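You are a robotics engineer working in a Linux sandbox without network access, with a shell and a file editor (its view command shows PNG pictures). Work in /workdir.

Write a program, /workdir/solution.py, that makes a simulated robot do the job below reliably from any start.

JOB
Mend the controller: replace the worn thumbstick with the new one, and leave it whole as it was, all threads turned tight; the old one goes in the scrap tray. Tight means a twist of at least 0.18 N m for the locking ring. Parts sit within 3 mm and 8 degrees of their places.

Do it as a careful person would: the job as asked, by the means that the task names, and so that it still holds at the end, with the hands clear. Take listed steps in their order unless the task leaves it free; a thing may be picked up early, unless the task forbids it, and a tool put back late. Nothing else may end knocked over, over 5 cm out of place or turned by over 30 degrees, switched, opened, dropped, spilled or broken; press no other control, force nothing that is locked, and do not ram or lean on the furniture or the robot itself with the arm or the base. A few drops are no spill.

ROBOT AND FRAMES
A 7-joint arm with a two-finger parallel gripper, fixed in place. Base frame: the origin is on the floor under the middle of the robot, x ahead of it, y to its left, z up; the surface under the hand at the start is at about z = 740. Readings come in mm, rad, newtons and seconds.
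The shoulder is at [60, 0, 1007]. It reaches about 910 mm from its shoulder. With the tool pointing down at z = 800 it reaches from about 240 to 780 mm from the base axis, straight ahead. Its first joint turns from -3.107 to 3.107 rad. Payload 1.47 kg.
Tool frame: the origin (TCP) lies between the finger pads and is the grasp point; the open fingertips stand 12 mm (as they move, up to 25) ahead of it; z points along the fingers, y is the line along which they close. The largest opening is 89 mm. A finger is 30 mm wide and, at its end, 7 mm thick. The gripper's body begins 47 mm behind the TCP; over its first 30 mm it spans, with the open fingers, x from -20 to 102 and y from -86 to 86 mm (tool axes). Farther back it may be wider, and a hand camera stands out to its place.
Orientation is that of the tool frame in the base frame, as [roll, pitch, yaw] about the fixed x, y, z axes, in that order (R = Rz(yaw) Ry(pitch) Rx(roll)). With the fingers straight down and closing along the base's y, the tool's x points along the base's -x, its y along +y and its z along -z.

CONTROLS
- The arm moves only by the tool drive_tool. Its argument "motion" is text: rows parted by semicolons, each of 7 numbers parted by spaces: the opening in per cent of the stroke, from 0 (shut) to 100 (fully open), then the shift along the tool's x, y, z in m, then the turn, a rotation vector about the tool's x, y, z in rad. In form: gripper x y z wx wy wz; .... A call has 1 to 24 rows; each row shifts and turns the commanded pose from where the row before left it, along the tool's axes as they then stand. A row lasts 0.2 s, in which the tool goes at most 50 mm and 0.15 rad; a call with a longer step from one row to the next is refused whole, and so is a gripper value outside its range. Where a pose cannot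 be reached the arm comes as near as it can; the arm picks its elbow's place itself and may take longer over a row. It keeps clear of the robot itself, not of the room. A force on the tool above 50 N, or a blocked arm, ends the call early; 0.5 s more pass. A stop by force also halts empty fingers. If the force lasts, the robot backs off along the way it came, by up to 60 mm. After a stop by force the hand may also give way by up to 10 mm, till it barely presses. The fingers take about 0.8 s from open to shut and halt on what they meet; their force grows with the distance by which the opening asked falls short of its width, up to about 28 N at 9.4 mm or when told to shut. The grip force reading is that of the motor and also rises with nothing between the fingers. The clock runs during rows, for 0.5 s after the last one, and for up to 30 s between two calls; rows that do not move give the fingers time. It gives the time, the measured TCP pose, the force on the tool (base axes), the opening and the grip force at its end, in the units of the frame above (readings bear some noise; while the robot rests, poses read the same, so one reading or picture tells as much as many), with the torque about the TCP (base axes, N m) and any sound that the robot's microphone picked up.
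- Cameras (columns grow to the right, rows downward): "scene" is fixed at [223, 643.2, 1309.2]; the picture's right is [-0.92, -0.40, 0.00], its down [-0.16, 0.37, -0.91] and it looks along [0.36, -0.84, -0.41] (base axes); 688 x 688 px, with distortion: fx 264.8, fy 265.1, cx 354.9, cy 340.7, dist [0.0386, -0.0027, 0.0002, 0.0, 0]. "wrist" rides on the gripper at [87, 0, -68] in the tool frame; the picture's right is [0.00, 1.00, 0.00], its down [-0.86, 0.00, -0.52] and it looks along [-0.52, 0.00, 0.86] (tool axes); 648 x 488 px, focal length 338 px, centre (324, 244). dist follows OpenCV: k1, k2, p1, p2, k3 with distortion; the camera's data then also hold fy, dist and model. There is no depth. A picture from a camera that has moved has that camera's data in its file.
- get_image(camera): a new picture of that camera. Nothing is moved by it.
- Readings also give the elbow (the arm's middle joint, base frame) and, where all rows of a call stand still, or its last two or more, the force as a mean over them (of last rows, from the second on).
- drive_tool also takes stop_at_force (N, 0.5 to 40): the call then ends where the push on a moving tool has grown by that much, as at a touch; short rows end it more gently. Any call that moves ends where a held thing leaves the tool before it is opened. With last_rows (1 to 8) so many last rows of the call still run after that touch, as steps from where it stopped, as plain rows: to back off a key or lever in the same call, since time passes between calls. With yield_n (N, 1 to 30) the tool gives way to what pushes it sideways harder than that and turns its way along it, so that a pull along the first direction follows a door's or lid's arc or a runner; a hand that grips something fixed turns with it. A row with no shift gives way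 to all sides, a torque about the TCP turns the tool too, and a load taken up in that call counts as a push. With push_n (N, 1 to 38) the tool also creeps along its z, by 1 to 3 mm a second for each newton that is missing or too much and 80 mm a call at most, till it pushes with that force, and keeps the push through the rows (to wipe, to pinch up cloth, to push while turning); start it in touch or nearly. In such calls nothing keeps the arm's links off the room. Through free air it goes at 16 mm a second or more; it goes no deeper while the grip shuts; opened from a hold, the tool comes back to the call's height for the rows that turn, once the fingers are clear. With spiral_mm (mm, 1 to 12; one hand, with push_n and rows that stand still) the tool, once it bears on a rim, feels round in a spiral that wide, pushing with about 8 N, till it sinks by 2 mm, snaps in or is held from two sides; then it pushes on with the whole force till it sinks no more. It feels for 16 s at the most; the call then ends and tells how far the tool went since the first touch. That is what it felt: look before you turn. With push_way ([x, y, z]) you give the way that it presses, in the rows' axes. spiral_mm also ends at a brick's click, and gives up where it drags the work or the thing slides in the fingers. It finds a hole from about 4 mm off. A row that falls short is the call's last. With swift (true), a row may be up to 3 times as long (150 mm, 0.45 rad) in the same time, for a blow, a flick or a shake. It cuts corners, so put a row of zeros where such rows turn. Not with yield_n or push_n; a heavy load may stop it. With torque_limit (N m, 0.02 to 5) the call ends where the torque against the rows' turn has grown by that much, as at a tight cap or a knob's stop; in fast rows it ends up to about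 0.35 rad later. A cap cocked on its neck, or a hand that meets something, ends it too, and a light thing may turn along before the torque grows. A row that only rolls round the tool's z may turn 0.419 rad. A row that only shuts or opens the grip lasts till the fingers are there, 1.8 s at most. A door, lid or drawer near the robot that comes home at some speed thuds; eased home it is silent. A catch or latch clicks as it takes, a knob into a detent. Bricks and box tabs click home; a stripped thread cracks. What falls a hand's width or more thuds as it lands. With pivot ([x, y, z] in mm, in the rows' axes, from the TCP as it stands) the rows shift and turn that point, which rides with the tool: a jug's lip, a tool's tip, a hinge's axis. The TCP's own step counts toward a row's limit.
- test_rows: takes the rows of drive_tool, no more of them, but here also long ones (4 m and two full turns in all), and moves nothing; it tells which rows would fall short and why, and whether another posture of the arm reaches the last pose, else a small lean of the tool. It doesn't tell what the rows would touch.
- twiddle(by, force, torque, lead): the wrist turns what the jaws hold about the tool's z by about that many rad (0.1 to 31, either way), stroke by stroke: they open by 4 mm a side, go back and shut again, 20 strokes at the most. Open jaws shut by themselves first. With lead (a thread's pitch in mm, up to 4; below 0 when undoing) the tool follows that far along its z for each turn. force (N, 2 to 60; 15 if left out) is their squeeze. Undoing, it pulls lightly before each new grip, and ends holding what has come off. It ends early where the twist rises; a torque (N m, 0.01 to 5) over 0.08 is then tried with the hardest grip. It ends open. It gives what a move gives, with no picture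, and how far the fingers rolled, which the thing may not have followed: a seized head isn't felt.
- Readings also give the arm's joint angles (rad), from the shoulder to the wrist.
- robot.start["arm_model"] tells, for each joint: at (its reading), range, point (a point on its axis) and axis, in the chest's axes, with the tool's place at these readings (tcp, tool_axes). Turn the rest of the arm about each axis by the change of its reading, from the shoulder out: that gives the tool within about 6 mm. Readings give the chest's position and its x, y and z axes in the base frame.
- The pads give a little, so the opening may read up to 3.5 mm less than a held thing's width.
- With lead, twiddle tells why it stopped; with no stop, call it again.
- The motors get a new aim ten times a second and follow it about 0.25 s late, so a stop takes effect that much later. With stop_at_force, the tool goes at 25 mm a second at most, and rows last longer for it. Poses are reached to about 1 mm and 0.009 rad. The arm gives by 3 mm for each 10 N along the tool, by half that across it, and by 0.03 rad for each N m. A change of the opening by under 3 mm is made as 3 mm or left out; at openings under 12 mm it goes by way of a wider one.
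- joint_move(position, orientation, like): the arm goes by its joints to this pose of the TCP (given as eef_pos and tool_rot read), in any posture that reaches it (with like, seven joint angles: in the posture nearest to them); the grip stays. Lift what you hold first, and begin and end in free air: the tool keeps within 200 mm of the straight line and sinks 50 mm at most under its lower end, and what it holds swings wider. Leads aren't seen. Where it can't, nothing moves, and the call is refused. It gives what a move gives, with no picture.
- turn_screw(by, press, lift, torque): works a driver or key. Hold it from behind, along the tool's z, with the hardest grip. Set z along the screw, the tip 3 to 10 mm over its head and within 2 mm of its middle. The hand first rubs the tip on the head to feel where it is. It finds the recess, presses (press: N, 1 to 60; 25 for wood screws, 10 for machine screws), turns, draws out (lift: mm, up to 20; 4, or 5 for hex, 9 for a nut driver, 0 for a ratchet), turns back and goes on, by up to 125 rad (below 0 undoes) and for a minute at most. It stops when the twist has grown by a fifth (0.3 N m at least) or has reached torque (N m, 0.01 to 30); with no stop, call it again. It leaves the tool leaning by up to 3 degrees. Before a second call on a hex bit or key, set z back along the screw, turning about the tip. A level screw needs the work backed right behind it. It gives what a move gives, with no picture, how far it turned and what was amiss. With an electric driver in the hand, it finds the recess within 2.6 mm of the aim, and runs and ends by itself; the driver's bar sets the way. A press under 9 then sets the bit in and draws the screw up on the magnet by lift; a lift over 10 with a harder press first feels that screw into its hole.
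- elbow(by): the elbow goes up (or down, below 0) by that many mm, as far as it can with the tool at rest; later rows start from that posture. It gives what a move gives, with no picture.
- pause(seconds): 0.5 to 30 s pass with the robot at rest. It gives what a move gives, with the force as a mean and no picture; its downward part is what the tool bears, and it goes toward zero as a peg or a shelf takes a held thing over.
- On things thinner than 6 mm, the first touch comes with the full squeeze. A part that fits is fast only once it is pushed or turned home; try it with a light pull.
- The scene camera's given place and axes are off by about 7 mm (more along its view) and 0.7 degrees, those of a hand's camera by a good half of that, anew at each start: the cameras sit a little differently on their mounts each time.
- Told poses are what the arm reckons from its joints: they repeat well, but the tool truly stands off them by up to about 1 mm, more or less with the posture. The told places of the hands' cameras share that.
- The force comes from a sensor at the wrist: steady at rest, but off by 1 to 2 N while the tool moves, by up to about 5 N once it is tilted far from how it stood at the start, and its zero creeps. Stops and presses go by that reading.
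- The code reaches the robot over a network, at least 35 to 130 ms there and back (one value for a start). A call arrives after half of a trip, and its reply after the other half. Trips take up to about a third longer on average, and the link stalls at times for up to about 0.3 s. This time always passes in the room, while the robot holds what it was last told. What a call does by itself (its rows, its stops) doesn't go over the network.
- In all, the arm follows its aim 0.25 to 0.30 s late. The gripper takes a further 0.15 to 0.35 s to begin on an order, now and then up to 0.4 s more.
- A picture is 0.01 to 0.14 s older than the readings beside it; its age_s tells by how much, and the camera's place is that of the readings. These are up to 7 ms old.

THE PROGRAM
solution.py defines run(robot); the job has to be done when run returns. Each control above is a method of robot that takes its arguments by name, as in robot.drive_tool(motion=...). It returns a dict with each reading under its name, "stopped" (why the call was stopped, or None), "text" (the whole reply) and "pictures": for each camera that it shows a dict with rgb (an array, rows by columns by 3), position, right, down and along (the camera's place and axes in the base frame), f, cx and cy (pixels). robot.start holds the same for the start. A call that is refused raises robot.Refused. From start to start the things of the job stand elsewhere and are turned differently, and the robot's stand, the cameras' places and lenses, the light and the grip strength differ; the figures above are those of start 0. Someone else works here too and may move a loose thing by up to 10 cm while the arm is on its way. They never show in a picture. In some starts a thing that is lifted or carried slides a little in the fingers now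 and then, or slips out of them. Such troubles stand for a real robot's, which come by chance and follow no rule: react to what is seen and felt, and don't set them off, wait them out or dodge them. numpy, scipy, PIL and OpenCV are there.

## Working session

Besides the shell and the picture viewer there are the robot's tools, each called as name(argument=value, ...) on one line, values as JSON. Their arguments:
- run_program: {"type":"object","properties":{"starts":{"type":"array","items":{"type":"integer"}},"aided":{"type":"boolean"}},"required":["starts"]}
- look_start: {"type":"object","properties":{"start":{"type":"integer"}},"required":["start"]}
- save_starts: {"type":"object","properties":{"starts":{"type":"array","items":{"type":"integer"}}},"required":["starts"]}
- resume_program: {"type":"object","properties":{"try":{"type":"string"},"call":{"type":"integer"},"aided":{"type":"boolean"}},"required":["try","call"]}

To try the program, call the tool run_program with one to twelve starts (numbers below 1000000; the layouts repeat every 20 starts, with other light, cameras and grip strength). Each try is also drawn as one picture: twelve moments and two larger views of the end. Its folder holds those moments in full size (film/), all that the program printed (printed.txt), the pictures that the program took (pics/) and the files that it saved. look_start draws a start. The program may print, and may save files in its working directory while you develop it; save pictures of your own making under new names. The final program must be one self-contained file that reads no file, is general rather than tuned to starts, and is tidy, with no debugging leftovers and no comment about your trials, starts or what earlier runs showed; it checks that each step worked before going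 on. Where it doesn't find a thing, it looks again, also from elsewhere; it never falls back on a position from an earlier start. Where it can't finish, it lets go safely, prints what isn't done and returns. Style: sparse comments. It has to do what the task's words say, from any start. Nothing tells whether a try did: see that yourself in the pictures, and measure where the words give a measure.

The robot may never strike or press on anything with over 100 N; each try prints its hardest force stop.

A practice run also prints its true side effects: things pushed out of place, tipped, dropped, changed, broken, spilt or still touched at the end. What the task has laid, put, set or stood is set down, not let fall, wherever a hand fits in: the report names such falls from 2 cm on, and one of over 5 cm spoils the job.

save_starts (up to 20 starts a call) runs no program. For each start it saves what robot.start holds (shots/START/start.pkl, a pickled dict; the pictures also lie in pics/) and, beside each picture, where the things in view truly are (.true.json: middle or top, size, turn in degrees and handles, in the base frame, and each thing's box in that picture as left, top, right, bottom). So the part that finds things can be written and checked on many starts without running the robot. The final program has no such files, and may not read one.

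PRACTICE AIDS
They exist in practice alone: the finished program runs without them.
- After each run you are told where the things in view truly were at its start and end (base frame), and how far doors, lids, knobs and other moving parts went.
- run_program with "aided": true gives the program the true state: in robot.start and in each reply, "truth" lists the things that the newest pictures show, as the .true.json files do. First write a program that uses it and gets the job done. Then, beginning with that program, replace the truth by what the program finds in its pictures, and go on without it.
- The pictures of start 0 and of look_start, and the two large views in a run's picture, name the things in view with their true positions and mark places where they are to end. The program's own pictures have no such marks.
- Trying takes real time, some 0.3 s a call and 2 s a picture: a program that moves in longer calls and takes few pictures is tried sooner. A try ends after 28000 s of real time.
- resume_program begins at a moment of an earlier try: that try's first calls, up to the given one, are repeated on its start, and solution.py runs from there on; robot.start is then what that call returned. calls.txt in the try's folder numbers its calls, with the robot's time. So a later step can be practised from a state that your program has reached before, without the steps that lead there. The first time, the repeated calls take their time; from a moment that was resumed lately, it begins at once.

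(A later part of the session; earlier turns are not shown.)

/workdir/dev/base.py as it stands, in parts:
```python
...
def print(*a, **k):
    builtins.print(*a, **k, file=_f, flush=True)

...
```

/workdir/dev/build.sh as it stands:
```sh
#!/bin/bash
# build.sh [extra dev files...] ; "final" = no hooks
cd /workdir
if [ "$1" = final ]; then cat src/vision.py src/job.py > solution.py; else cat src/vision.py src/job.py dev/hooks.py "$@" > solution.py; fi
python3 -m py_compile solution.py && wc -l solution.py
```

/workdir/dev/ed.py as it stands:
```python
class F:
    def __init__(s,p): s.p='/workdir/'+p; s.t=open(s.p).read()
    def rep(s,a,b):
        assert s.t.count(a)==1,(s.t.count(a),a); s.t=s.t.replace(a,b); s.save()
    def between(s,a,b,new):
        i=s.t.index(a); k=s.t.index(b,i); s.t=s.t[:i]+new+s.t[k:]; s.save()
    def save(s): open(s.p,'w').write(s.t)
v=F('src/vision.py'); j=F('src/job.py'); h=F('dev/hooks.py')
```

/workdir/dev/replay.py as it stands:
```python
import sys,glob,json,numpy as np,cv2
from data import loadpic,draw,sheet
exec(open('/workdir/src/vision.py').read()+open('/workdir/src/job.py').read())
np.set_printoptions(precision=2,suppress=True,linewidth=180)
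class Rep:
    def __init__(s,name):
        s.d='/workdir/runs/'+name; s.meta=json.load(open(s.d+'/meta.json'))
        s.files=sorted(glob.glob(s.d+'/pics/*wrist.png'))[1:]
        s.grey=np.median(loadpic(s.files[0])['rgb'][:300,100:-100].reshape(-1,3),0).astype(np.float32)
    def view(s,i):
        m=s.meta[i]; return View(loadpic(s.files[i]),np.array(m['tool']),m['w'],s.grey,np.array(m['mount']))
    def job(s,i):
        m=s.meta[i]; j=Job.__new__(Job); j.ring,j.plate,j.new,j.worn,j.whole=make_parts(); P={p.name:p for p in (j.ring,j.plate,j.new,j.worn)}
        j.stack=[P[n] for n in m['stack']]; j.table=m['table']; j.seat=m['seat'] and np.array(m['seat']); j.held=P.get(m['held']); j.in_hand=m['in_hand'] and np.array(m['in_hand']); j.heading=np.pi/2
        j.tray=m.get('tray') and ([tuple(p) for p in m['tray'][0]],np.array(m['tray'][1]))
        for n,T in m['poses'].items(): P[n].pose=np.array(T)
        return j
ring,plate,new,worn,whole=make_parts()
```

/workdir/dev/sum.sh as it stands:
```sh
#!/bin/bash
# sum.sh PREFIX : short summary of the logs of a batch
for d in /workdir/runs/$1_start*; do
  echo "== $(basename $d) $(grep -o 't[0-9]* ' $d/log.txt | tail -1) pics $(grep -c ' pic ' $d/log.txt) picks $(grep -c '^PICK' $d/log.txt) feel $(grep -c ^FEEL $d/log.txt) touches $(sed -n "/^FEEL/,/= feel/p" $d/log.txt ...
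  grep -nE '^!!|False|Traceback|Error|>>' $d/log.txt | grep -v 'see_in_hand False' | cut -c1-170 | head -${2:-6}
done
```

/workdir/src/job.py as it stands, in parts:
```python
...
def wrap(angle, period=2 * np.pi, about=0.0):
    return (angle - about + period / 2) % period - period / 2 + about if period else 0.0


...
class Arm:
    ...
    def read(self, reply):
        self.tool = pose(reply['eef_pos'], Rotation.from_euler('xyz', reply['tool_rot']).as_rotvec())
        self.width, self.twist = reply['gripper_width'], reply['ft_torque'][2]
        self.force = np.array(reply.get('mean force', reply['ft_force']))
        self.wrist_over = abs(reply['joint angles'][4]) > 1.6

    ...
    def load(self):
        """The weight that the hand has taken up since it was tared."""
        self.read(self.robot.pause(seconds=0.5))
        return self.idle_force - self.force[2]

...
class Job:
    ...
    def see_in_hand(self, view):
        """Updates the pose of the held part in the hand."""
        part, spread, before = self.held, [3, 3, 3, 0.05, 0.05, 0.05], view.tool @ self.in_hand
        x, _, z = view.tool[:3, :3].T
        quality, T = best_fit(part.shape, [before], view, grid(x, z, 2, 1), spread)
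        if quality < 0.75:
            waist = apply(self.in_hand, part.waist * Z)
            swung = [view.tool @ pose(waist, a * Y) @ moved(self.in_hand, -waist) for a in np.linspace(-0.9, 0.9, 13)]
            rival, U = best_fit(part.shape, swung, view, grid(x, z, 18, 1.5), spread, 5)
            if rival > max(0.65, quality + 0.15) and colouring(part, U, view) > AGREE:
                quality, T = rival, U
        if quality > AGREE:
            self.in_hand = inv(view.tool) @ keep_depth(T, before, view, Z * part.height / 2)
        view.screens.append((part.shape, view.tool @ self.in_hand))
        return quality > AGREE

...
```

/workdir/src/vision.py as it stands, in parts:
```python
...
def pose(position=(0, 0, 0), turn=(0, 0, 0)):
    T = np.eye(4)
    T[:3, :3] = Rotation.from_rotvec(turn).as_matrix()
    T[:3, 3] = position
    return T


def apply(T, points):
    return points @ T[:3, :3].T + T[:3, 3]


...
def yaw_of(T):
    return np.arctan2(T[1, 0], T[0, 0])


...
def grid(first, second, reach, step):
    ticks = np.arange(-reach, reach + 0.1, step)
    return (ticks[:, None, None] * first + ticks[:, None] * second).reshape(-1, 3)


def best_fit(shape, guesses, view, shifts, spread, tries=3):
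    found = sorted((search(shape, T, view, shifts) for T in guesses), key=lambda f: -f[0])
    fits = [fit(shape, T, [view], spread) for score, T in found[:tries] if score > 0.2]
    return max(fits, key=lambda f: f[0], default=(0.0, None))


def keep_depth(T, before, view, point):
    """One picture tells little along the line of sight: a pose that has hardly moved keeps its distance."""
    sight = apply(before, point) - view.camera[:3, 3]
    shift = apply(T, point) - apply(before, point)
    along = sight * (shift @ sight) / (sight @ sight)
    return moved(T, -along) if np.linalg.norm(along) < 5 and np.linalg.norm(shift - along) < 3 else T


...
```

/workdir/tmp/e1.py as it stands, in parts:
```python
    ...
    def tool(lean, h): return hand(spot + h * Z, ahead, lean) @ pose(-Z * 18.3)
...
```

run_program(starts=[404,405,406,407,408,409,410,411,412,413,414,415], aided=true)

```text
start 404: the program ran to its end; ended at 490 s after 308 calls; force stops 0; side effects: none; picture: runs/044_start404/film.png
truly, at the start (base frame, mm): new thumbstick middle [715.0, 324.0, 759.0], turned -81.0 degrees; face plate middle [675.0, 150.0, 784.0], turned -90.0 degrees; locking ring middle [675.0, 150.0, 777.0], turned -90.0 degrees; worn thumbstick middle [680.0, 150.0, 785.0], turned -90.0 degrees; scrap tray top [675.0, -70.0, 744.0], turned -90.0 degrees; controller body middle [637.0, 150.0, 763.0], turned -90.0 degrees
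truly, at the end (base frame, mm): new thumbstick middle [679.0, 150.0, 785.0], turned -92.0 degrees; face plate middle [674.0, 150.0, 784.0], turned -92.0 degrees; locking ring middle [675.0, 150.0, 777.0], turned -44.0 degrees; worn thumbstick middle [674.0, -73.0, 759.0], turned -89.0 degrees; scrap tray top [675.0, -70.0, 744.0], turned -90.0 degrees; scrap tray middle [675.0, -70.0, 752.0], turned -90.0 degrees; controller body middle [637.0, 151.0, 763.0], turned -91.0 degrees
The controller is mended.

start 405: the program ran to its end; ended at 440 s after 234 calls; force stops 0; side effects: none; picture: runs/044_start405/film.png
truly, at the start (base frame, mm): new thumbstick middle [601.0, 295.0, 759.0], turned -51.0 degrees; face plate middle [675.0, 150.0, 784.0], turned -90.0 degrees; locking ring middle [675.0, 150.0, 777.0], turned -90.0 degrees; worn thumbstick middle [680.0, 150.0, 785.0], turned -90.0 degrees; scrap tray top [675.0, -70.0, 744.0], turned -90.0 degrees; controller body middle [637.0, 150.0, 763.0], turned -90.0 degrees; scrap tray middle [675.0, -70.0, 752.0], turned -90.0 degrees; spares tray middle [601.0, 295.0, 746.0], turned -57.0 degrees; leaflet middle [864.0, 158.0, 873.0], turned -91.0 degrees
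truly, at the end (base frame, mm): new thumbstick middle [681.0, 149.0, 785.0], turned -92.0 degrees; face plate middle [676.0, 149.0, 784.0], turned -92.0 degrees; locking ring middle [675.0, 149.0, 777.0], turned -51.0 degrees; worn thumbstick middle [674.0, -72.0, 759.0], turned -90.0 degrees; scrap tray top [675.0, -70.0, 744.0], turned -90.0 degrees; scrap tray middle [675.0, -70.0, 752.0], turned -90.0 degrees; controller body middle [638.0, 151.0, 763.0], turned -92.0 degrees
The controller is mended.

start 406: the program ran to its end; ended at 419 s after 241 calls; force stops 0; side effects: none; picture: runs/044_start406/film.png
truly, at the start (base frame, mm): new thumbstick middle [606.0, 436.0, 759.0], turned -118.0 degrees; face plate middle [625.0, 200.0, 784.0], turned -90.0 degrees; locking ring middle [625.0, 200.0, 777.0], turned -90.0 degrees; worn thumbstick middle [630.0, 200.0, 785.0], turned -90.0 degrees; scrap tray top [625.0, -20.0, 744.0], turned -90.0 degrees; scrap tray middle [625.0, -20.0, 752.0], turned -90.0 degrees; controller body middle [587.0, 200.0, 763.0], turned -90.0 degrees
truly, at the end (base frame, mm): new thumbstick middle [631.0, 199.0, 785.0], turned -93.0 degrees; face plate middle [625.0, 199.0, 784.0], turned -92.0 degrees; locking ring middle [625.0, 199.0, 777.0], turned -44.0 degrees; worn thumbstick middle [625.0, -21.0, 759.0], turned -81.0 degrees; scrap tray top [625.0, -20.0, 744.0], turned -90.0 degrees; scrap tray middle [625.0, -20.0, 752.0], turned -90.0 degrees; controller body middle [587.0, 201.0, 763.0], turned -92.0 degrees
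The controller is mended.

start 407: the program ran to its end; ended at 445 s after 249 calls; force stops 0; side effects: none; picture: runs/044_start407/film.png
truly, at the start (base frame, mm): new thumbstick middle [652.0, 380.0, 759.0], turned -124.0 degrees; face plate middle [725.0, 150.0, 784.0], turned -90.0 degrees; locking ring middle [725.0, 150.0, 777.0], turned -90.0 degrees; worn thumbstick middle [730.0, 150.0, 785.0], turned -90.0 degrees; scrap tray top [725.0, -70.0, 744.0], turned -90.0 degrees; controller body middle [687.0, 150.0, 763.0], turned -90.0 degrees; scrap tray middle [725.0, -70.0, 752.0], turned -90.0 degrees
truly, at the end (base frame, mm): new thumbstick middle [729.0, 150.0, 785.0], turned -91.0 degrees; face plate middle [725.0, 149.0, 784.0], turned -92.0 degrees; locking ring middle [724.0, 150.0, 777.0], turned -51.0 degrees; worn thumbstick middle [725.0, -74.0, 759.0], turned -90.0 degrees; scrap tray top [725.0, -70.0, 744.0], turned -90.0 degrees; scrap tray middle [725.0, -70.0, 752.0], turned -90.0 degrees; controller body middle [686.0, 151.0, 763.0], turned -92.0 degrees
The controller is mended.

start 408: the program ran to its end; ended at 422 s after 227 calls; force stops 0; side effects: none; picture: runs/044_start408/film.png
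truly, at the start (base frame, mm): new thumbstick middle [606.0, 402.0, 759.0], turned -110.0 degrees; face plate middle [625.0, 200.0, 784.0], turned -90.0 degrees; locking ring middle [625.0, 200.0, 777.0], turned -90.0 degrees; worn thumbstick middle [630.0, 200.0, 785.0], turned -90.0 degrees; scrap tray top [625.0, -20.0, 744.0], turned -90.0 degrees; spares tray middle [606.0, 402.0, 746.0], turned -116.0 degrees
truly, at the end (base frame, mm): new thumbstick middle [631.0, 199.0, 785.0], turned -92.0 degrees; face plate middle [626.0, 199.0, 784.0], turned -92.0 degrees; locking ring middle [625.0, 199.0, 777.0], turned -49.0 degrees; worn thumbstick middle [625.0, -23.0, 759.0], turned -88.0 degrees; scrap tray top [625.0, -20.0, 744.0], turned -90.0 degrees; scrap tray middle [625.0, -20.0, 752.0], turned -90.0 degrees; controller body middle [587.0, 201.0, 763.0], turned -92.0 degrees
The controller is mended.

start 409: the program ran to its end; ended at 408 s after 226 calls; force stops 0; side effects: none; picture: runs/044_start409/film.png
truly, at the start (base frame, mm): new thumbstick middle [569.0, 348.0, 759.0], turned -57.0 degrees; face plate middle [625.0, 100.0, 784.0], turned -90.0 degrees; locking ring middle [625.0, 100.0, 777.0], turned -90.0 degrees; worn thumbstick middle [630.0, 100.0, 785.0], turned -90.0 degrees; scrap tray top [625.0, -120.0, 744.0], turned -90.0 degrees; scrap tray middle [625.0, -120.0, 752.0], turned -90.0 degrees
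truly, at the end (base frame, mm): new thumbstick middle [630.0, 99.0, 785.0], turned -92.0 degrees; face plate middle [625.0, 99.0, 784.0], turned -93.0 degrees; locking ring middle [625.0, 99.0, 777.0], turned -49.0 degrees; worn thumbstick middle [625.0, -121.0, 759.0], turned -90.0 degrees; scrap tray top [625.0, -120.0, 744.0], turned -90.0 degrees; scrap tray middle [625.0, -120.0, 752.0], turned -90.0 degrees; controller body middle [587.0, 100.0, 763.0], turned -92.0 degrees; leaflet middle [796.0, 78.0, 873.0], turned -93.0 degrees
The controller is mended.

start 410: the program ran to its end; ended at 443 s after 261 calls; force stops 0; side effects: none; picture: runs/044_start410/film.png
truly, at the start (base frame, mm): new thumbstick middle [617.0, 335.0, 759.0], turned -74.0 degrees; face plate middle [625.0, 100.0, 784.0], turned -90.0 degrees; locking ring middle [625.0, 100.0, 777.0], turned -90.0 degrees; worn thumbstick middle [630.0, 100.0, 785.0], turned -90.0 degrees; scrap tray top [625.0, -120.0, 744.0], turned -90.0 degrees; scrap tray middle [625.0, -120.0, 752.0], turned -90.0 degrees; controller body middle [587.0, 100.0, 763.0], turned -90.0 degrees
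truly, at the end (base frame, mm): face plate middle [626.0, 99.0, 784.0], turned -92.0 degrees; locking ring middle [626.0, 99.0, 777.0], turned -47.0 degrees; worn thumbstick middle [626.0, -120.0, 759.0], turned -89.0 degrees; scrap tray top [625.0, -120.0, 744.0], turned -90.0 degrees; scrap tray middle [625.0, -120.0, 752.0], turned -90.0 degrees; controller body middle [588.0, 101.0, 763.0], turned -92.0 degrees
The controller is mended.

start 411: the program ran to its end; ended at 404 s after 232 calls; force stops 0; side effects: none; picture: runs/044_start411/film.png
truly, at the start (base frame, mm): new thumbstick middle [667.0, 364.0, 759.0], turned -121.0 degrees; face plate middle [725.0, 200.0, 784.0], turned -90.0 degrees; locking ring middle [725.0, 200.0, 777.0], turned -90.0 degrees; worn thumbstick middle [730.0, 200.0, 785.0], turned -90.0 degrees; scrap tray top [725.0, -20.0, 744.0], turned -90.0 degrees; controller body middle [687.0, 200.0, 763.0], turned -90.0 degrees; scrap tray middle [725.0, -20.0, 752.0], turned -90.0 degrees; spares tray middle [667.0, 364.0, 746.0], turned -127.0 degrees
truly, at the end (base frame, mm): new thumbstick middle [730.0, 199.0, 785.0], turned -92.0 degrees; face plate middle [726.0, 199.0, 784.0], turned -93.0 degrees; locking ring middle [725.0, 199.0, 777.0], turned -52.0 degrees; worn thumbstick middle [725.0, -22.0, 759.0], turned -88.0 degrees; scrap tray top [725.0, -20.0, 744.0], turned -90.0 degrees; scrap tray middle [725.0, -20.0, 752.0], turned -90.0 degrees; controller body middle [688.0, 201.0, 763.0], turned -92.0 degrees
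The controller is mended.

start 412: the program ran to its end; ended at 449 s after 253 calls; force stops 0; side effects: none; picture: runs/044_start412/film.png
truly, at the start (base frame, mm): new thumbstick middle [733.0, 445.0, 759.0], turned -55.0 degrees; face plate middle [675.0, 200.0, 784.0], turned -90.0 degrees; locking ring middle [675.0, 200.0, 777.0], turned -90.0 degrees; scrap tray top [675.0, -20.0, 744.0], turned -90.0 degrees; scrap tray middle [675.0, -20.0, 752.0], turned -90.0 degrees
truly, at the end (base frame, mm): face plate middle [675.0, 200.0, 784.0], turned -92.0 degrees; locking ring middle [675.0, 200.0, 777.0], turned -41.0 degrees; worn thumbstick middle [675.0, -22.0, 759.0], turned -90.0 degrees; scrap tray top [675.0, -20.0, 744.0], turned -90.0 degrees; scrap tray middle [675.0, -20.0, 752.0], turned -90.0 degrees; controller body middle [637.0, 201.0, 763.0], turned -92.0 degrees
The controller is mended.

start 413: the program ran to its end; ended at 460 s after 265 calls; force stops 0; side effects: none; picture: runs/044_start413/film.png
truly, at the start (base frame, mm): new thumbstick middle [669.0, 284.0, 759.0], turned -89.0 degrees; face plate middle [675.0, 150.0, 784.0], turned -90.0 degrees; locking ring middle [675.0, 150.0, 777.0], turned -90.0 degrees; worn thumbstick middle [680.0, 150.0, 785.0], turned -90.0 degrees; scrap tray top [675.0, -70.0, 744.0], turned -90.0 degrees; scrap tray middle [675.0, -70.0, 752.0], turned -90.0 degrees; controller body middle [637.0, 150.0, 763.0], turned -90.0 degrees
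truly, at the end (base frame, mm): new thumbstick middle [679.0, 149.0, 785.0], turned -92.0 degrees; face plate middle [674.0, 149.0, 784.0], turned -92.0 degrees; locking ring middle [674.0, 149.0, 777.0], turned -51.0 degrees; worn thumbstick middle [674.0, -71.0, 759.0], turned -90.0 degrees; scrap tray top [675.0, -70.0, 744.0], turned -90.0 degrees; scrap tray middle [675.0, -70.0, 752.0], turned -90.0 degrees; controller body middle [636.0, 151.0, 763.0], turned -92.0 degrees
The controller is mended.

start 414: the program ran to its end; ended at 427 s after 228 calls; force stops 0; side effects: none; picture: runs/044_start414/film.png
truly, at the start (base frame, mm): new thumbstick middle [670.0, 331.0, 759.0], turned -78.0 degrees; face plate middle [675.0, 200.0, 784.0], turned -90.0 degrees; locking ring middle [675.0, 200.0, 777.0], turned -90.0 degrees; worn thumbstick middle [680.0, 200.0, 785.0], turned -90.0 degrees; scrap tray top [675.0, -20.0, 744.0], turned -90.0 degrees; scrap tray middle [675.0, -20.0, 752.0], turned -90.0 degrees
truly, at the end (base frame, mm): new thumbstick middle [681.0, 199.0, 785.0], turned -92.0 degrees; face plate middle [675.0, 199.0, 784.0], turned -92.0 degrees; locking ring middle [676.0, 199.0, 777.0], turned -52.0 degrees; worn thumbstick middle [675.0, -22.0, 759.0], turned -89.0 degrees; scrap tray top [675.0, -20.0, 744.0], turned -90.0 degrees; scrap tray middle [675.0, -20.0, 752.0], turned -90.0 degrees; controller body middle [638.0, 200.0, 763.0], turned -92.0 degrees
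The controller is mended.

start 415: the program ran to its end; ended at 446 s after 234 calls; force stops 0; side effects: none; picture: runs/044_start415/film.png
truly, at the start (base frame, mm): new thumbstick middle [525.0, 412.0, 759.0], turned -80.0 degrees; face plate middle [625.0, 200.0, 784.0], turned -90.0 degrees; locking ring middle [625.0, 200.0, 777.0], turned -90.0 degrees; worn thumbstick middle [630.0, 200.0, 785.0], turned -90.0 degrees; scrap tray top [625.0, -20.0, 744.0], turned -90.0 degrees; controller body middle [587.0, 200.0, 763.0], turned -90.0 degrees; spares tray middle [525.0, 412.0, 746.0], turned -86.0 degrees
truly, at the end (base frame, mm): new thumbstick middle [630.0, 199.0, 785.0], turned -92.0 degrees; face plate middle [626.0, 199.0, 784.0], turned -92.0 degrees; locking ring middle [625.0, 200.0, 777.0], turned -41.0 degrees; worn thumbstick middle [625.0, -21.0, 759.0], turned -90.0 degrees; scrap tray top [625.0, -20.0, 744.0], turned -90.0 degrees; scrap tray middle [625.0, -20.0, 752.0], turned -90.0 degrees; controller body middle [587.0, 201.0, 763.0], turned -92.0 degrees
The controller is mended.
```

```bash
cd /workdir && dev/sum.sh 044 5; for s in 410 412; do grep -E "is_seated|TIGHTEN|= tighten" runs/044_start$s/log.txt | cut -c1-150; python3 - <<E
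import json
M=json.load(open('runs/044_start$s/meta.json'))
for m in M[-3:]: print([(t['name'],t['centre'],t['yaw']) for t in m['truth'] or [] if t['name'].startswith('new')])
E
done
```

```text
== 044_start404 t490  pics 41 picks 7 feel 5 touches 14 hunts 0 | The controller is mended. 
68:  on_thread False [] (5, np.float64(-0.01), np.float64(0.26))
71:  on_thread False [] (20, np.float64(-0.01), np.float64(0.14))
174: = insert False
280:  on_thread False [] (5, np.float64(-0.36), np.float64(-0.29))
286:  on_thread False [] (5, np.float64(-0.36), np.float64(-0.01))
== 044_start405 t440  pics 38 picks 6 feel 3 touches 3 hunts 1 | The controller is mended. 
68:  on_thread False [] (5, np.float64(0.37), np.float64(0.33))
71:  on_thread False [] (20, np.float64(0.37), np.float64(0.2))
183:  see face plate False [0.0, 0.0] ('[474.6 141.5 740.4] y1.1 t0.6', 'ERR [44.6 35.6  0.4] yaw 1.1 tilt 0.6/0')
== 044_start406 t419  pics 39 picks 7 feel 3 touches 3 hunts 0 | The controller is mended. 
68:  on_thread False [] (5, np.float64(0.18), np.float64(0.03))
71:  on_thread False [] (20, np.float64(0.18), np.float64(-0.1))
171: = insert False
== 044_start407 t445  pics 39 picks 7 feel 3 touches 3 hunts 0 | The controller is mended. 
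68:  on_thread False [] (5, np.float64(0.12), np.float64(0.14))
71:  on_thread False [] (20, np.float64(0.12), np.float64(0.24))
174: = insert False
== 044_start408 t422  pics 35 picks 6 feel 3 touches 3 hunts 0 | The controller is mended. 
68:  on_thread False [] (5, np.float64(0.27), np.float64(0.27))
71:  on_thread False [] (20, np.float64(0.27), np.float64(0.57))
== 044_start409 t408  pics 35 picks 6 feel 3 touches 3 hunts 0 | The controller is mended. 
68:  on_thread False [] (5, np.float64(0.09), np.float64(0.05))
71:  on_thread False [] (20, np.float64(0.09), np.float64(0.16))
== 044_start410 t443  pics 36 picks 6 feel 4 touches 10 hunts 0 | The controller is mended. 
68:  on_thread False [] (5, np.float64(0.03), np.float64(0.06))
71:  on_thread False [] (20, np.float64(0.03), np.float64(0.01))
251:  on_thread False [] (5, np.float64(0.18), np.float64(0.13))
257:  on_thread False [] (5, np.float64(0.18), np.float64(0.31))
263:  on_thread False [] (5, np.float64(0.18), np.float64(-0.07))
== 044_start411 t404  pics 35 picks 6 feel 3 touches 4 hunts 0 | The controller is mended. 
68:  on_thread False [] (5, np.float64(0.2), np.float64(0.18))
71:  on_thread False [] (20, np.float64(0.2), np.float64(0.26))
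245:  on_thread False [] (5, np.float64(0.01), np.float64(0.09))
== 044_start412 t449  pics 42 picks 7 feel 3 touches 3 hunts 1 | The controller is mended. 
68:  on_thread False [] (5, np.float64(0.05), np.float64(0.2))
71:  on_thread False [] (20, np.float64(0.05), np.float64(0.17))
171: = insert False
212:  see face plate False [0.0, 0.0] ('[556.4 330.2 740.5] y2.5 t0.3', 'ERR [-82.7  14.2   0.5] yaw 0.5 tilt 0.3/0')
== 044_start413 t460  pics 37 picks 6 feel 5 touches 14 hunts 0 | The controller is mended. 
68:  on_thread False [] (5, np.float64(0.19), np.float64(0.31))
71:  on_thread False [] (20, np.float64(0.19), np.float64(0.29))
185: = feel_in False
207: = feel_in False
== 044_start414 t427  pics 35 picks 6 feel 3 touches 3 hunts 0 | The controller is mended. 
68:  on_thread False [] (5, np.float64(-0.08), np.float64(-0.03))
71:  on_thread False [] (20, np.float64(-0.08), np.float64(-0.2))
== 044_start415 t446  pics 38 picks 6 feel 3 touches 3 hunts 1 | The controller is mended. 
68:  on_thread False [] (5, np.float64(-0.26), np.float64(0.18))
71:  on_thread False [] (20, np.float64(-0.26), np.float64(0.02))
183:  see face plate False [0.0, 0.0] ('[423.1 208.3 740. ] y3.6 t0.5', 'ERR [ -9.  -60.6  -0. ] yaw 1.6 tilt 0.5/0')
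  is_seated new thumbstick True [0.93] ('[-1.5  1.1  0.6] y-1.6 t0.6', 'ERR [-0.6  0.7  0. ] yaw -1.8 tilt 0.6/0')
  is_seated face plate True [0.8] ('[ 1.   0.5 -0.2] y0.8 t0.5', 'ERR [-0.1  0.4 -0.8] yaw -0.7 tilt 0.5/0')
  is_seated locking ring True [0.99] ('[-0.4  0.7  0.3] y0.0 t1.0', 'ERR [ 0.1  1.1 -0.2] yaw 0.0 tilt 1.0/0')
TIGHTEN
 = tighten True
  is_seated locking ring True [0.87] ('[-0.  -1.8  0.2] y-0.0 t0.4', 'ERR [-0.5  0.8 -0.2] yaw 0.0 tilt 0.4/0')
[('new thumbstick', [630.0, 101.0, 785.0], -89.0)]
[('new thumbstick', [631.0, 99.0, 785.0], -92.0)]
[('new thumbstick', [631.0, 99.0, 785.0], -92.0)]
  is_seated new thumbstick True [0.93] ('[0.5 0.3 0. ] y0.6 t0.1', 'ERR [ 0.1 -0.2  0. ] yaw 1.3 tilt 0.1/0')
  is_seated face plate True [0.82] ('[ 0.2 -0.1 -1.1] y1.4 t1.0', 'ERR [ 0.6 -0.6 -1.1] yaw 1.7 tilt 1.0/0')
  is_seated locking ring True [0.99] ('[0.4 0.1 0.2] y-0.0 t0.5', 'ERR [0.  0.  0.4] yaw 0.0 tilt 0.5/0')
TIGHTEN
 = tighten True
  is_seated locking ring True [0.98] ('[ 0.  -0.2  0.1] y0.0 t0.5', 'ERR [ 0.7 -0.2  0.3] yaw 0.0 tilt 0.5/0')
[('new thumbstick', [681.0, 201.0, 785.0], -90.0)]
[('new thumbstick', [680.0, 200.0, 785.0], -92.0)]
[('new thumbstick', [680.0, 200.0, 785.0], -92.0)]
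```

View /workdir/runs/044_start410/film.png

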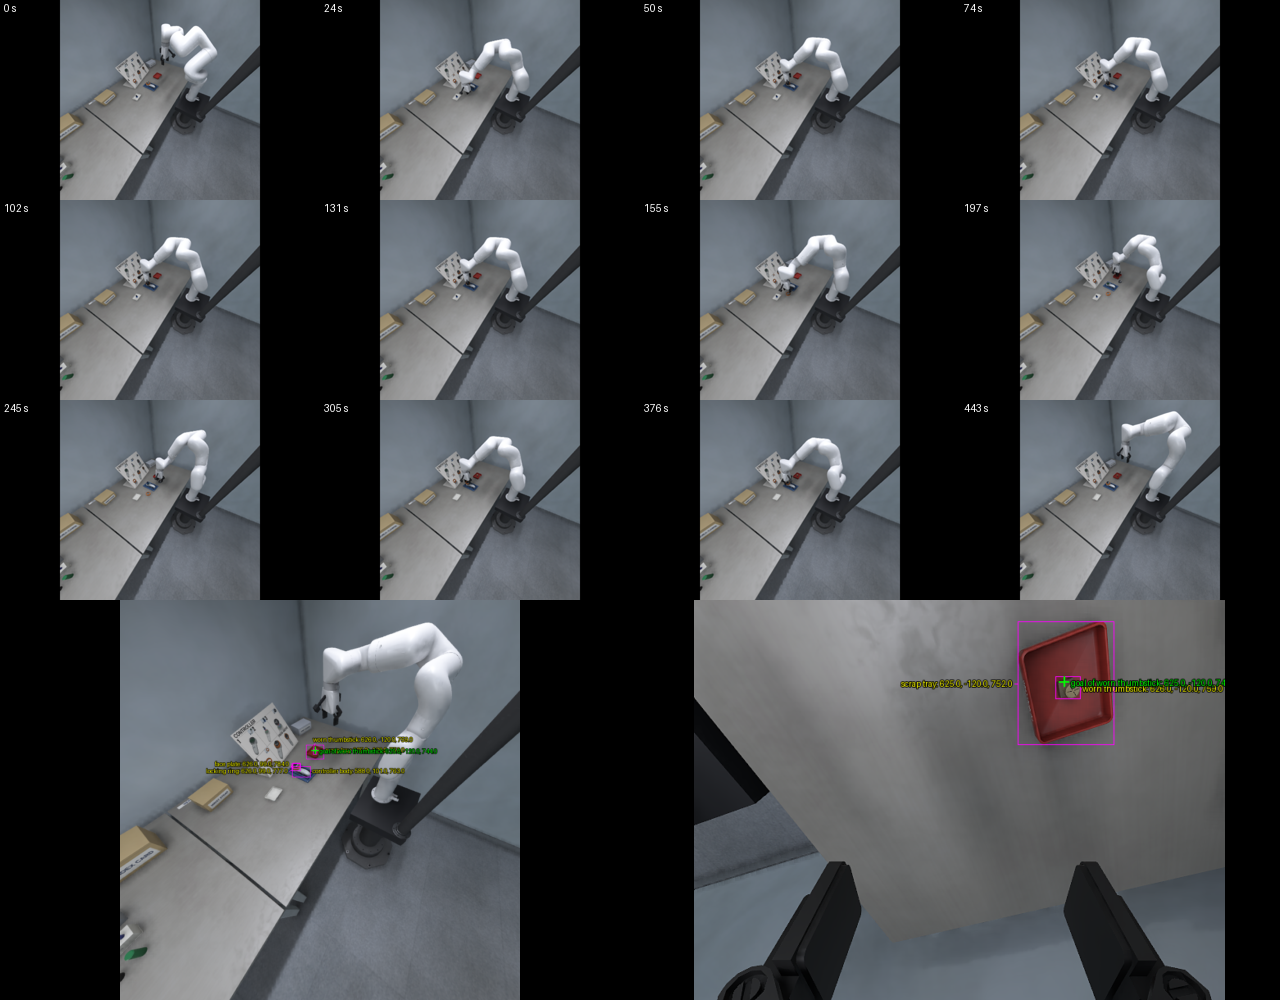

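```bash
cd /workdir && sed -n '/INSERT new/,/= insert True/p' runs/044_start413/log.txt | sed 's/ q \[[^]]*\]//; s/stop_at_force=3.0//; s/stopped in row//' | cut -c1-150; sed -n '/INSERT new/,/= insert True/p' runs/044_start404/log.txt | grep -E "STOP|see_|feel" | sed 's/ q \[[^]]*\]//; s/stop_at_force=3.0//; s/stopped in row//' | cut -c1-150
```

```text
INSERT new thumbstick
   #118 t220 [668.3, 283.0, 852.2] [-3.14, 0.002, 1.613] e [-0.8 -0.1 -0. ] F [0.0, 0.2, -0.1] T [-0.04, 0.02, 0.0] w 15.6 
   #119 t221 [674.7, 114.1, 853.8] [-3.14, -0.007, 1.606] e [-1.1 -0.  -0.4] F [0.1, 0.4, 0.2] T [-0.05, 0.03, 0.0] w 15.6 
   #120 pic 20
  see_in_hand True [0.84] (array([-0.6,  0.2, -0.4]), array([ 0.1, -0.1]), 'ERR [-0.1 -1.4  0.7] yaw -0.2 tilt 0.3/1')
  see_controller True [0.71] ('[674.9 148.3 770.2] y-0.1 t0.0', [636.0, 149.0, 763.0], -90.0)
   #121 t222 [679.2, 148.9, 852.0] [-3.14, -0.005, 1.604] e [-0.5 -0.1 -0.2] F [0.2, 0.0, 0.5] T [0.01, 0.03, 0.01] w 15.6 
   #122 t223 [679.4, 148.5, 826.6] [-3.139, -0.007, 1.604] e [-0.3 -0.4  0.3] F [0.4, 0.5, 0.1] T [-0.09, 0.06, 0.0] w 15.6 
   #123 pic 21
  see_in_hand True [0.83] (array([-0.1, -0. ,  0.1]), array([0.2, 0.1]), 'ERR [ 0.3 -0.4 -0. ] yaw -0.2 tilt 0.3/1')
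  see_controller True [0.84] ('[674.4 149.2 770.2] y0.1 t0.0', [636.0, 149.0, 763.0], -90.0)
FEEL_IN
   #124 t225 [679.1, 148.6, 826.6] [-3.139, -0.007, 1.604] e [-0.6 -0.3  0.3] F [0.07, 0.08, 0.33] T [-0.02, 0.03, 0.0] w 15.6 seconds=0.5 
   #125 t226 [679.5, 149.1, 820.3] [3.138, 0.002, 1.613] e [ 0.  -0.1 -0.5] F [0.2, -0.1, 0.6] T [0.01, 0.02, 0.01] w 15.6  
   #126 t228 [679.4, 148.7, 817.4] [-3.138, -0.007, 1.604] e [-0.  -0.5  0.1] F [0.1, -0.1, 0.3] T [0.02, 0.01, 0.0] w 15.6  
   #127 t230 [679.6, 149.2, 814.7] [-3.138, -0.007, 1.604] e [ 0.1 -0.1  6.9] F [0.0, 0.1, 1.2] T [0.0, 0.02, 0.01] w 15.2  STOP  7: touche
   #128 t231 [678.9, 149.9, 818.1] [3.131, -0.005, 1.613] e [ 0.2  0.2 -0.1] F [0.4, -0.1, 0.4] T [0.01, 0.05, 0.0] w 15.2  
   #129 t232 [678.2, 148.7, 815.8] [-3.14, -0.005, 1.602] e [-0.5 -1.  -0.4] F [0.3, -0.1, 0.3] T [0.0, 0.05, 0.0] w 15.2  
   #130 t234 [678.2, 149.3, 814.7] [3.138, 0.0, 1.613] e [-0.5 -0.5  6.9] F [0.3, 0.0, 1.0] T [0.01, 0.08, 0.01] w 15.2  STOP  5: touche
   #131 t236 [679.6, 150.7, 817.7] [-3.139, -0.005, 1.604] e [-0.4  0.4 -0.5] F [0.0, 0.2, 0.5] T [-0.04, 0.01, 0.0] w 15.2  
   #132 t236 [680.5, 149.8, 816.7] [3.133, -0.005, 1.613] e [ 0.6 -0.4  0.5] F [0.1, -0.1, 0.3] T [0.02, 0.01, 0.0] w 15.2  
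   #133 t238 [680.0, 150.4, 814.9] [3.136, -0.005, 1.612] e [0.1 0.2 7.1] F [0.2, 0.2, 0.5] T [0.0, 0.04, 0.0] w 15.2  STOP  4: touche
   #134 t240 [680.2, 148.3, 818.0] [-3.14, 0.0, 1.604] e [ 0.5  0.3 -0.4] F [0.2, -0.1, 0.4] T [0.01, 0.02, 0.0] w 15.2  
   #135 t241 [679.3, 147.8, 816.6] [-3.14, -0.013, 1.613] e [-0.4 -0.2  0.2] F [0.1, -0.1, 0.0] T [0.01, 0.01, 0.0] w 15.2  
   #136 t242 [679.7, 147.5, 814.7] [-3.14, -0.013, 1.613] e [ 0.  -0.5  6.9] F [-0.2, 0.0, 0.8] T [-0.01, -0.02, 0.0] w 15.2  STOP  4: touche
   #137 t244 [680.0, 149.1, 818.3] [3.136, 0.007, 1.602] e [-0.6  0.1  0.1] F [0.1, -0.5, 0.3] T [0.07, 0.0, 0.01] w 15.2  
   #138 t245 [681.4, 149.6, 816.0] [3.141, -0.01, 1.611] e [ 0.7  0.6 -0.2] F [0.4, 0.0, 0.3] T [-0.01, 0.06, 0.0] w 15.2  
   #139 t247 [681.1, 149.0, 814.7] [3.141, -0.01, 1.611] e [ 0.4 -0.   6.9] F [0.2, 0.2, 0.7] T [-0.05, 0.01, 0.01] w 15.2  STOP  6: touche
 = feel_in False
   #140 t248 [679.1, 148.6, 826.5] [-3.142, 0.003, 1.609] e [-0.4 -0.6 -0.3] F [0.4, 0.3, 0.3] T [-0.04, 0.06, 0.0] w 15.2 
   #141 pic 22
  see_in_hand True [0.82] (array([-0.3, -0.3, -0.1]), array([-0., -1.]), 'ERR [-0.  -0.8  0.1] yaw 3.2 tilt 1.0/0')
  see_controller True [0.82] ('[674.2 149.  770.2] y0.2 t0.0', [636.0, 149.0, 763.0], -90.0)
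FEEL_IN
   #142 t249 [679.1, 148.7, 826.6] [-3.142, 0.003, 1.609] e [-0.4 -0.5 -0.2] F [0.15, 0.2, 0.2] T [0.01, 0.03, 0.01] w 15.2 seconds=0.5 
   #143 t251 [680.4, 149.3, 820.3] [-3.133, 0.0, 1.74] e [ 0.7 -0.1 -0.3] F [-0.1, -0.2, 0.2] T [0.03, -0.02, 0.01] w 15.2  
   #144 t252 [679.6, 149.9, 817.1] [-3.119, 0.0, 1.749] e [-0.1  0.4 -0. ] F [0.1, 0.2, 0.2] T [-0.04, 0.01, 0.01] w 15.2  
   #145 t254 [679.7, 149.8, 814.6] [-3.119, 0.0, 1.749] e [0.  0.4 7. ] F [0.3, 0.0, 1.3] T [0.0, 0.05, 0.0] w 15.2  STOP  7: touche
   #146 t256 [679.0, 147.8, 817.6] [-3.127, -0.005, 1.749] e [-0.8 -0.4 -0.5] F [0.2, -0.2, 0.3] T [0.01, 0.03, 0.0] w 15.2  
   #147 t257 [680.2, 148.1, 816.6] [-3.124, 0.007, 1.749] e [ 0.5 -0.1  0.5] F [0.4, -0.3, 0.2] T [0.03, 0.06, 0.0] w 15.2  
   #148 t259 [680.1, 148.2, 813.6] [-3.128, 0.005, 1.751] e [0.4 0.  6. ] F [-0.1, 0.2, 0.4] T [0.0, -0.02, 0.01] w 15.2  STOP  7: touche
   #149 t261 [677.9, 149.6, 817.9] [-3.124, -0.002, 1.742] e [-0.5  0.4  0.8] F [0.3, -0.1, 0.1] T [0.01, 0.04, 0.0] w 15.2  
   #150 t262 [678.7, 148.7, 814.6] [-3.123, -0.002, 1.751] e [ 0.3 -0.5 -0.5] F [0.3, -0.2, 0.7] T [0.02, 0.03, 0.0] w 15.2  
   #151 t263 [678.9, 148.7, 814.6] [-3.123, -0.002, 1.751] e [ 0.4 -0.5  7. ] F [0.0, -0.2, 1.0] T [0.02, -0.01, 0.01] w 15.2  STOP  4: touche
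   #152 t265 [681.1, 149.4, 817.4] [-3.123, -0.002, 1.749] e [-0.1 -0.5 -0.7] F [0.2, 0.1, 0.1] T [-0.02, 0.02, 0.01] w 15.2  
   #153 t266 [681.2, 150.9, 816.3] [-3.128, 0.007, 1.742] e [0.  1.  0.2] F [0.1, -0.1, 0.2] T [0.01, 0.0, 0.01] w 15.2  
   #154 t268 [681.6, 149.9, 814.8] [-3.126, -0.002, 1.749] e [ 0.4 -0.1  7.2] F [0.5, 0.2, 0.8] T [-0.02, 0.02, 0.0] w 15.2  STOP  6: touche
   #155 t269 [677.6, 151.0, 818.5] [-3.126, -0.002, 1.749] e [-1.1  0.3  0.2] F [-0.1, 0.0, 0.5] T [0.0, -0.02, 0.0] w 15.2  
   #156 t271 [679.1, 151.1, 815.9] [-3.124, -0.002, 1.749] e [ 0.4  0.4 -0.4] F [0.0, 0.1, 0.7] T [-0.02, -0.01, 0.0] w 15.2  
   #157 t272 [679.4, 150.8, 814.9] [-3.124, -0.002, 1.749] e [0.7 0.1 7.3] F [0.0, -0.1, 1.0] T [0.01, 0.0, 0.0] w 15.2  STOP  5: touche
 = feel_in False
   #158 t273 [679.6, 148.7, 825.9] [-3.124, -0.002, 1.749] e [-0.2 -0.7 -0.7] F [0.1, 0.0, 0.6] T [0.0, 0.01, 0.0] w 15.2 
   #159 pic 23
  see_in_hand True [0.74, 0.77] (array([-0.1, -0.4,  0. ]), array([ 0.4, -1.1]), 'ERR [-0.1 -1.6 -0.6] yaw 1.7 tilt 0.3/1')
  see_controller True [0.79] ('[674.2 148.8 770.2] y-0.5 t0.0', [636.0, 150.0, 763.0], -90.0)
FEEL_IN
   #160 t275 [679.6, 148.8, 826.2] [-3.124, -0.002, 1.749] e [-0.2 -0.6 -0.4] F [0.18, -0.04, 0.23] T [-0.02, 0.04, 0.0] w 15.2 seconds=0.5 
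   #161 t277 [679.8, 149.1, 820.9] [-3.124, -0.002, 1.757] e [-0.1  0.1  0.2] F [-0.1, 0.0, 0.4] T [0.0, -0.03, 0.0] w 15.2  
   #162 t278 [679.8, 149.1, 816.9] [-3.124, -0.002, 1.766] e [-0.2  0.2 -0.3] F [0.1, 0.0, 0.5] T [0.01, 0.01, 0.01] w 15.2  
   #163 t280 [680.3, 149.5, 814.6] [-3.121, -0.009, 1.766] e [0.3 0.5 6.9] F [0.6, 0.3, 1.6] T [-0.02, 0.03, 0.0] w 15.2  STOP  5: touche
   #164 t281 [679.2, 148.0, 818.2] [-3.121, -0.009, 1.766] e [-0.2  0.   0.1] F [0.3, -0.1, 0.4] T [0.01, 0.04, 0.0] w 15.2  
   #165 t282 [679.4, 147.9, 815.8] [-3.126, -0.002, 1.757] e [-0.1 -0.1 -0.3] F [0.2, 0.0, 0.7] T [0.0, 0.02, 0.0] w 15.2  
   #166 t285 [680.2, 147.9, 810.2] [-3.121, -0.009, 1.766] e [ 0.7 -0.   2.5] F [0.4, 0.2, 1.0] T [-0.03, 0.04, 0.01] w 15.2  STOP  9: touche
 = feel_in True
   #167 t286 [680.1, 147.9, 810.1] [-3.121, -0.009, 1.766] e [-0.1  0.  -0.1] F [0.33, 0.07, 0.6] T [0.0, 0.04, 0.01] w 29.1 
   #168 t288 [680.4, 147.0, 860.5] [-3.121, -0.009, 1.766] e [-0.9 -0.7  0.3] F [0.5, 0.3, 0.3] T [-0.05, 0.06, 0.0] w 29.1 
   #169 pic 24
  is_seated new thumbstick True [0.94] ('[ 0.1 -0.3 -0.2] y0.2 t0.9', 'ERR [ 0.5 -0.7 -0. ] yaw 0.7 tilt 0.9/0')
 = insert True
  see_in_hand True [0.74, 0.92] (array([2.8, 0.3, 1.6]), array([24.9,  1.4]), 'ERR [ 0.1  0.  -1.5] yaw -2.2 tilt 6.8/7')
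   #126 t219 [462.9, 147.5, 778.4] [3.14, -0.454, 0.464] e [ 0.2 -0.1 12.3] F [0.0, 0.0, 0.6] T [-0.01, -0.01, -0.01] w 15.1  STOP  18: touch
  see_in_hand True [0.63, 0.62] (array([ 0.7,  0.5, -1.9]), array([0.6, 2.9]), 'ERR [ 0.3  0.2 -0.7] yaw -8.4 tilt 3.1/0')
  see_controller True [0.77] ('[676.2 150.8 770.1] y0.3 t0.0', [637.0, 150.0, 763.0], -89.0)
  see_in_hand True [0.77] (array([ 0.6,  0.2, -1.7]), array([-0.4,  1. ]), 'ERR [-0.3 -0.1 -0.5] yaw -2.8 tilt 2.1/3')
  see_controller True [0.84] ('[675.5 150.8 770.1] y0.6 t0.0', [637.0, 150.0, 763.0], -89.0)
   #148 t245 [680.3, 150.2, 811.1] [3.124, 0.005, 1.363] e [ 0.3 -0.3  5.2] F [-0.4, 0.2, -0.3] T [-0.03, -0.04, -0.01] w 15.1  STOP  9: touche
   #151 t250 [679.1, 150.5, 808.0] [3.124, 0.004, 1.363] e [-0.2 -0.2  2.1] F [-0.1, 0.1, 0.4] T [-0.02, 0.01, 0.0] w 15.1  STOP  7: touche
 = feel_in True
```

```bash
cd /workdir/dev && cat > yaw_eval.py <<'E'
from replay import *
from multiprocessing import Pool
import re
def one(d):
    R=Rep(d); out=[]
    L=open(R.d+'/log.txt').read()
    for m in re.finditer(r'pic (\d+)\n  see_in_hand',L):
        i=int(m[1])
        if i>=len(R.files): continue
        j=R.job(i); t={x['name']:x for x in R.meta[i]['truth'] or [] if 'centre' in x}
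        part=j.held
        if part is j.ring or part.name not in t or t[part.name]['tilt']>8: continue
        v=R.view(i); before=v.tool@j.in_hand; x,_,z=v.tool[:3,:3].T
        def err(T): 
            if T is None: return [np.nan]*3
            return [np.degrees(wrap(yaw_of(T)-np.radians(t[part.name]['yaw']+90),np.pi/2)),*(apply(keep_depth(T,before,v,Z*part.height/2),part.middle)-t[part.name]['centre'])[:2]]
        res=[[0,*err(before)]]
        for spins,s in (([0],.05),([0],.15),([0],.4),([0,-.15,.15,-.3,.3],.05),([0,-.2,.2],.15)):
            q,T=best_fit(part.shape,[before@pose(turn=a*Z) for a in spins],v,grid(x,z,2,1),[3,3,3,.05,.05,s])
            res.append([q,*err(T)])
        out.append((d,i,part.name,np.array(res)))
    return out
if __name__=='__main__':
    D=[d.split('/')[-1] for p in sys.argv[1:] for d in sorted(glob.glob('/workdir/runs/%s_start*'%p))]
    O=sum(Pool(8).map(one,D),[])
    for n in ('new thumbstick','face plate'):
        A=np.array([o[3] for o in O if o[2]==n]); big=abs(A[:,0,1])>4
        print(n,len(A),big.sum())
        for k in range(A.shape[1]):
            print(k,'q',np.nanmean(A[:,k,0]).round(2),'small: rms yaw',np.sqrt(np.nanmean(A[~big,k,1]**2)).round(2),'max',np.nanmax(abs(A[~big,k,1])).round(1),'xy sd',np.nanstd(A[:,k,2:],0),'big:',A[big,k,1].round(0))
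E
export OMP_NUM_THREADS=1 OPENBLAS_NUM_THREADS=1; time python3 yaw_eval.py 033 034 041 042 043 044
```

```text
new thumbstick 161 15
0 q 0.0 small: rms yaw 0.75 max 3.2 xy sd [0.56 0.82] big: [ -9.   5.  -6.  17.  11.   5.  -6. -18. -18.  -5.  -9. -15.  -8. -17.  11.]
1 q 0.85 small: rms yaw 0.73 max 1.7 xy sd [0.52 0.82] big: [ -2.   1.  -1.  10.   5.   0.  -1. -16. -13.  -1.  -9.  -8.  -3. -14.   3.]
2 q 0.85 small: rms yaw 0.77 max 2.5 xy sd [0.52 0.82] big: [ -1.  -0.  -1.  -1.  -1.  -1.  -0.  -1.  -0.  -1. -10.  -1.  -2.  -1.   0.]
3 q 0.85 small: rms yaw 0.77 max 2.6 xy sd [0.52 0.82] big: [ -1.  -1.  -0.  -1.  -1.  -1.  -0.  -0.   0.  -1. -10.  -1.  -1.  -0.   0.]
4 q 0.86 small: rms yaw 1.9 max 5.0 xy sd [0.52 0.81] big: [-0. -4. -1. -1. -3. -2.  1. -0. -0.  0.  0. -3. -3. -2.  3.]
5 q 0.86 small: rms yaw 0.88 max 3.7 xy sd [0.52 0.82] big: [-1. -1. -1. -1. -1. -1.  0. -0. -0. -1.  0. -1. -2. -1.  2.]
face plate 194 10
0 q 0.0 small: rms yaw 0.88 max 2.0 xy sd [0.53 0.85] big: [ 8. 10. -5. -9.  9.  7. -8. 11. -7. -9.]
1 q 0.86 small: rms yaw 1.0 max 2.4 xy sd [0.59 0.82] big: [-0.  0. -1.  0.  1. -1. -1.  1. -1. -1.]
2 q 0.86 small: rms yaw 1.03 max 2.4 xy sd [0.59 0.82] big: [-1. -0. -0.  1.  1. -1. -0. -0. -0. -0.]
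3 q 0.86 small: rms yaw 1.04 max 2.5 xy sd [0.59 0.82] big: [-1. -0. -0.  1.  1. -1. -0. -0. -0. -0.]
4 q 0.87 small: rms yaw 0.97 max 2.2 xy sd [0.59 0.82] big: [-0.  0.  0.  0.  1. -1. -1.  1.  0. -0.]
5 q 0.87 small: rms yaw 1.02 max 2.4 xy sd [0.59 0.82] big: [-1. -0. -0.  1.  1. -1. -0. -0. -0. -0.]
real	0m32.908s
user	1m4.127s
sys	0m0.480s
```

```bash
cd /workdir/dev && python3 - <<'E'
from ed import *
j.rep("self.held, [3, 3, 3, 0.05, 0.05, 0.05], view.tool @ self.in_hand","self.held, [3, 3, 3, 0.05, 0.05, 0.15], view.tool @ self.in_hand")
E
cd .. && cat dev/x_drop.py; awk 'length>120' src/*.py; python3 -m pyflakes --version 2>/dev/null
```

```text
_rng = [None]; _carried = [0.0]; _left = [0]
_hold = Job.hold
def _hold2(s, part):
    _hold(s, part)
    if _rng[0] is None:
        _rng[0] = np.random.default_rng(int(s.robot.start['pictures']['wrist']['rgb'].sum()) + SEED); _left[0] = DROPS
    r = _rng[0]; _carried[0] = 0.0
    s.arm.trouble = r.uniform(25, 330) if _left[0] and r.random() < CHANCE.get(part.name, 0) else None
Job.hold = _hold2
_drive = Arm.drive
def _drive2(s, rows, **o):
    if s.holding and getattr(s, 'trouble', None) and not o:
        for k, row in enumerate(rows):
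            _carried[0] += 1000 * np.linalg.norm(row[:3])
            if _carried[0] > s.trouble:
                s.trouble = None; w = min(100, (s.width + 8) / 0.888); _left[0] -= 1
                R = [(0, *r) for r in rows[:max(0, k - 1)]] + [(w, *r) for r in rows[max(0, k - 1):k + 1]] + [(w, 0, 0, 0, 0, 0, 0)] * 4
                s.read(s.robot.drive_tool(motion='; '.join(' '.join(f'{v:.4f}' for v in r) for r in R[-24:])))
                s.aim = s.tool; s.holding = False; _log('PROVOKED', s.tool[:3, 3])
                raise Dropped
    return _drive(s, rows, **o)
Arm.drive = _drive2
SEED, DROPS = 4, 3
CHANCE = {"locking ring": 0.2, "face plate": 0.3, "worn thumbstick": 0.7, "new thumbstick": 0.5}
```

```bash
cd /workdir && dev/build.sh final && cp solution.py dev/fallback_045.py
```

```text
1213 solution.py
```

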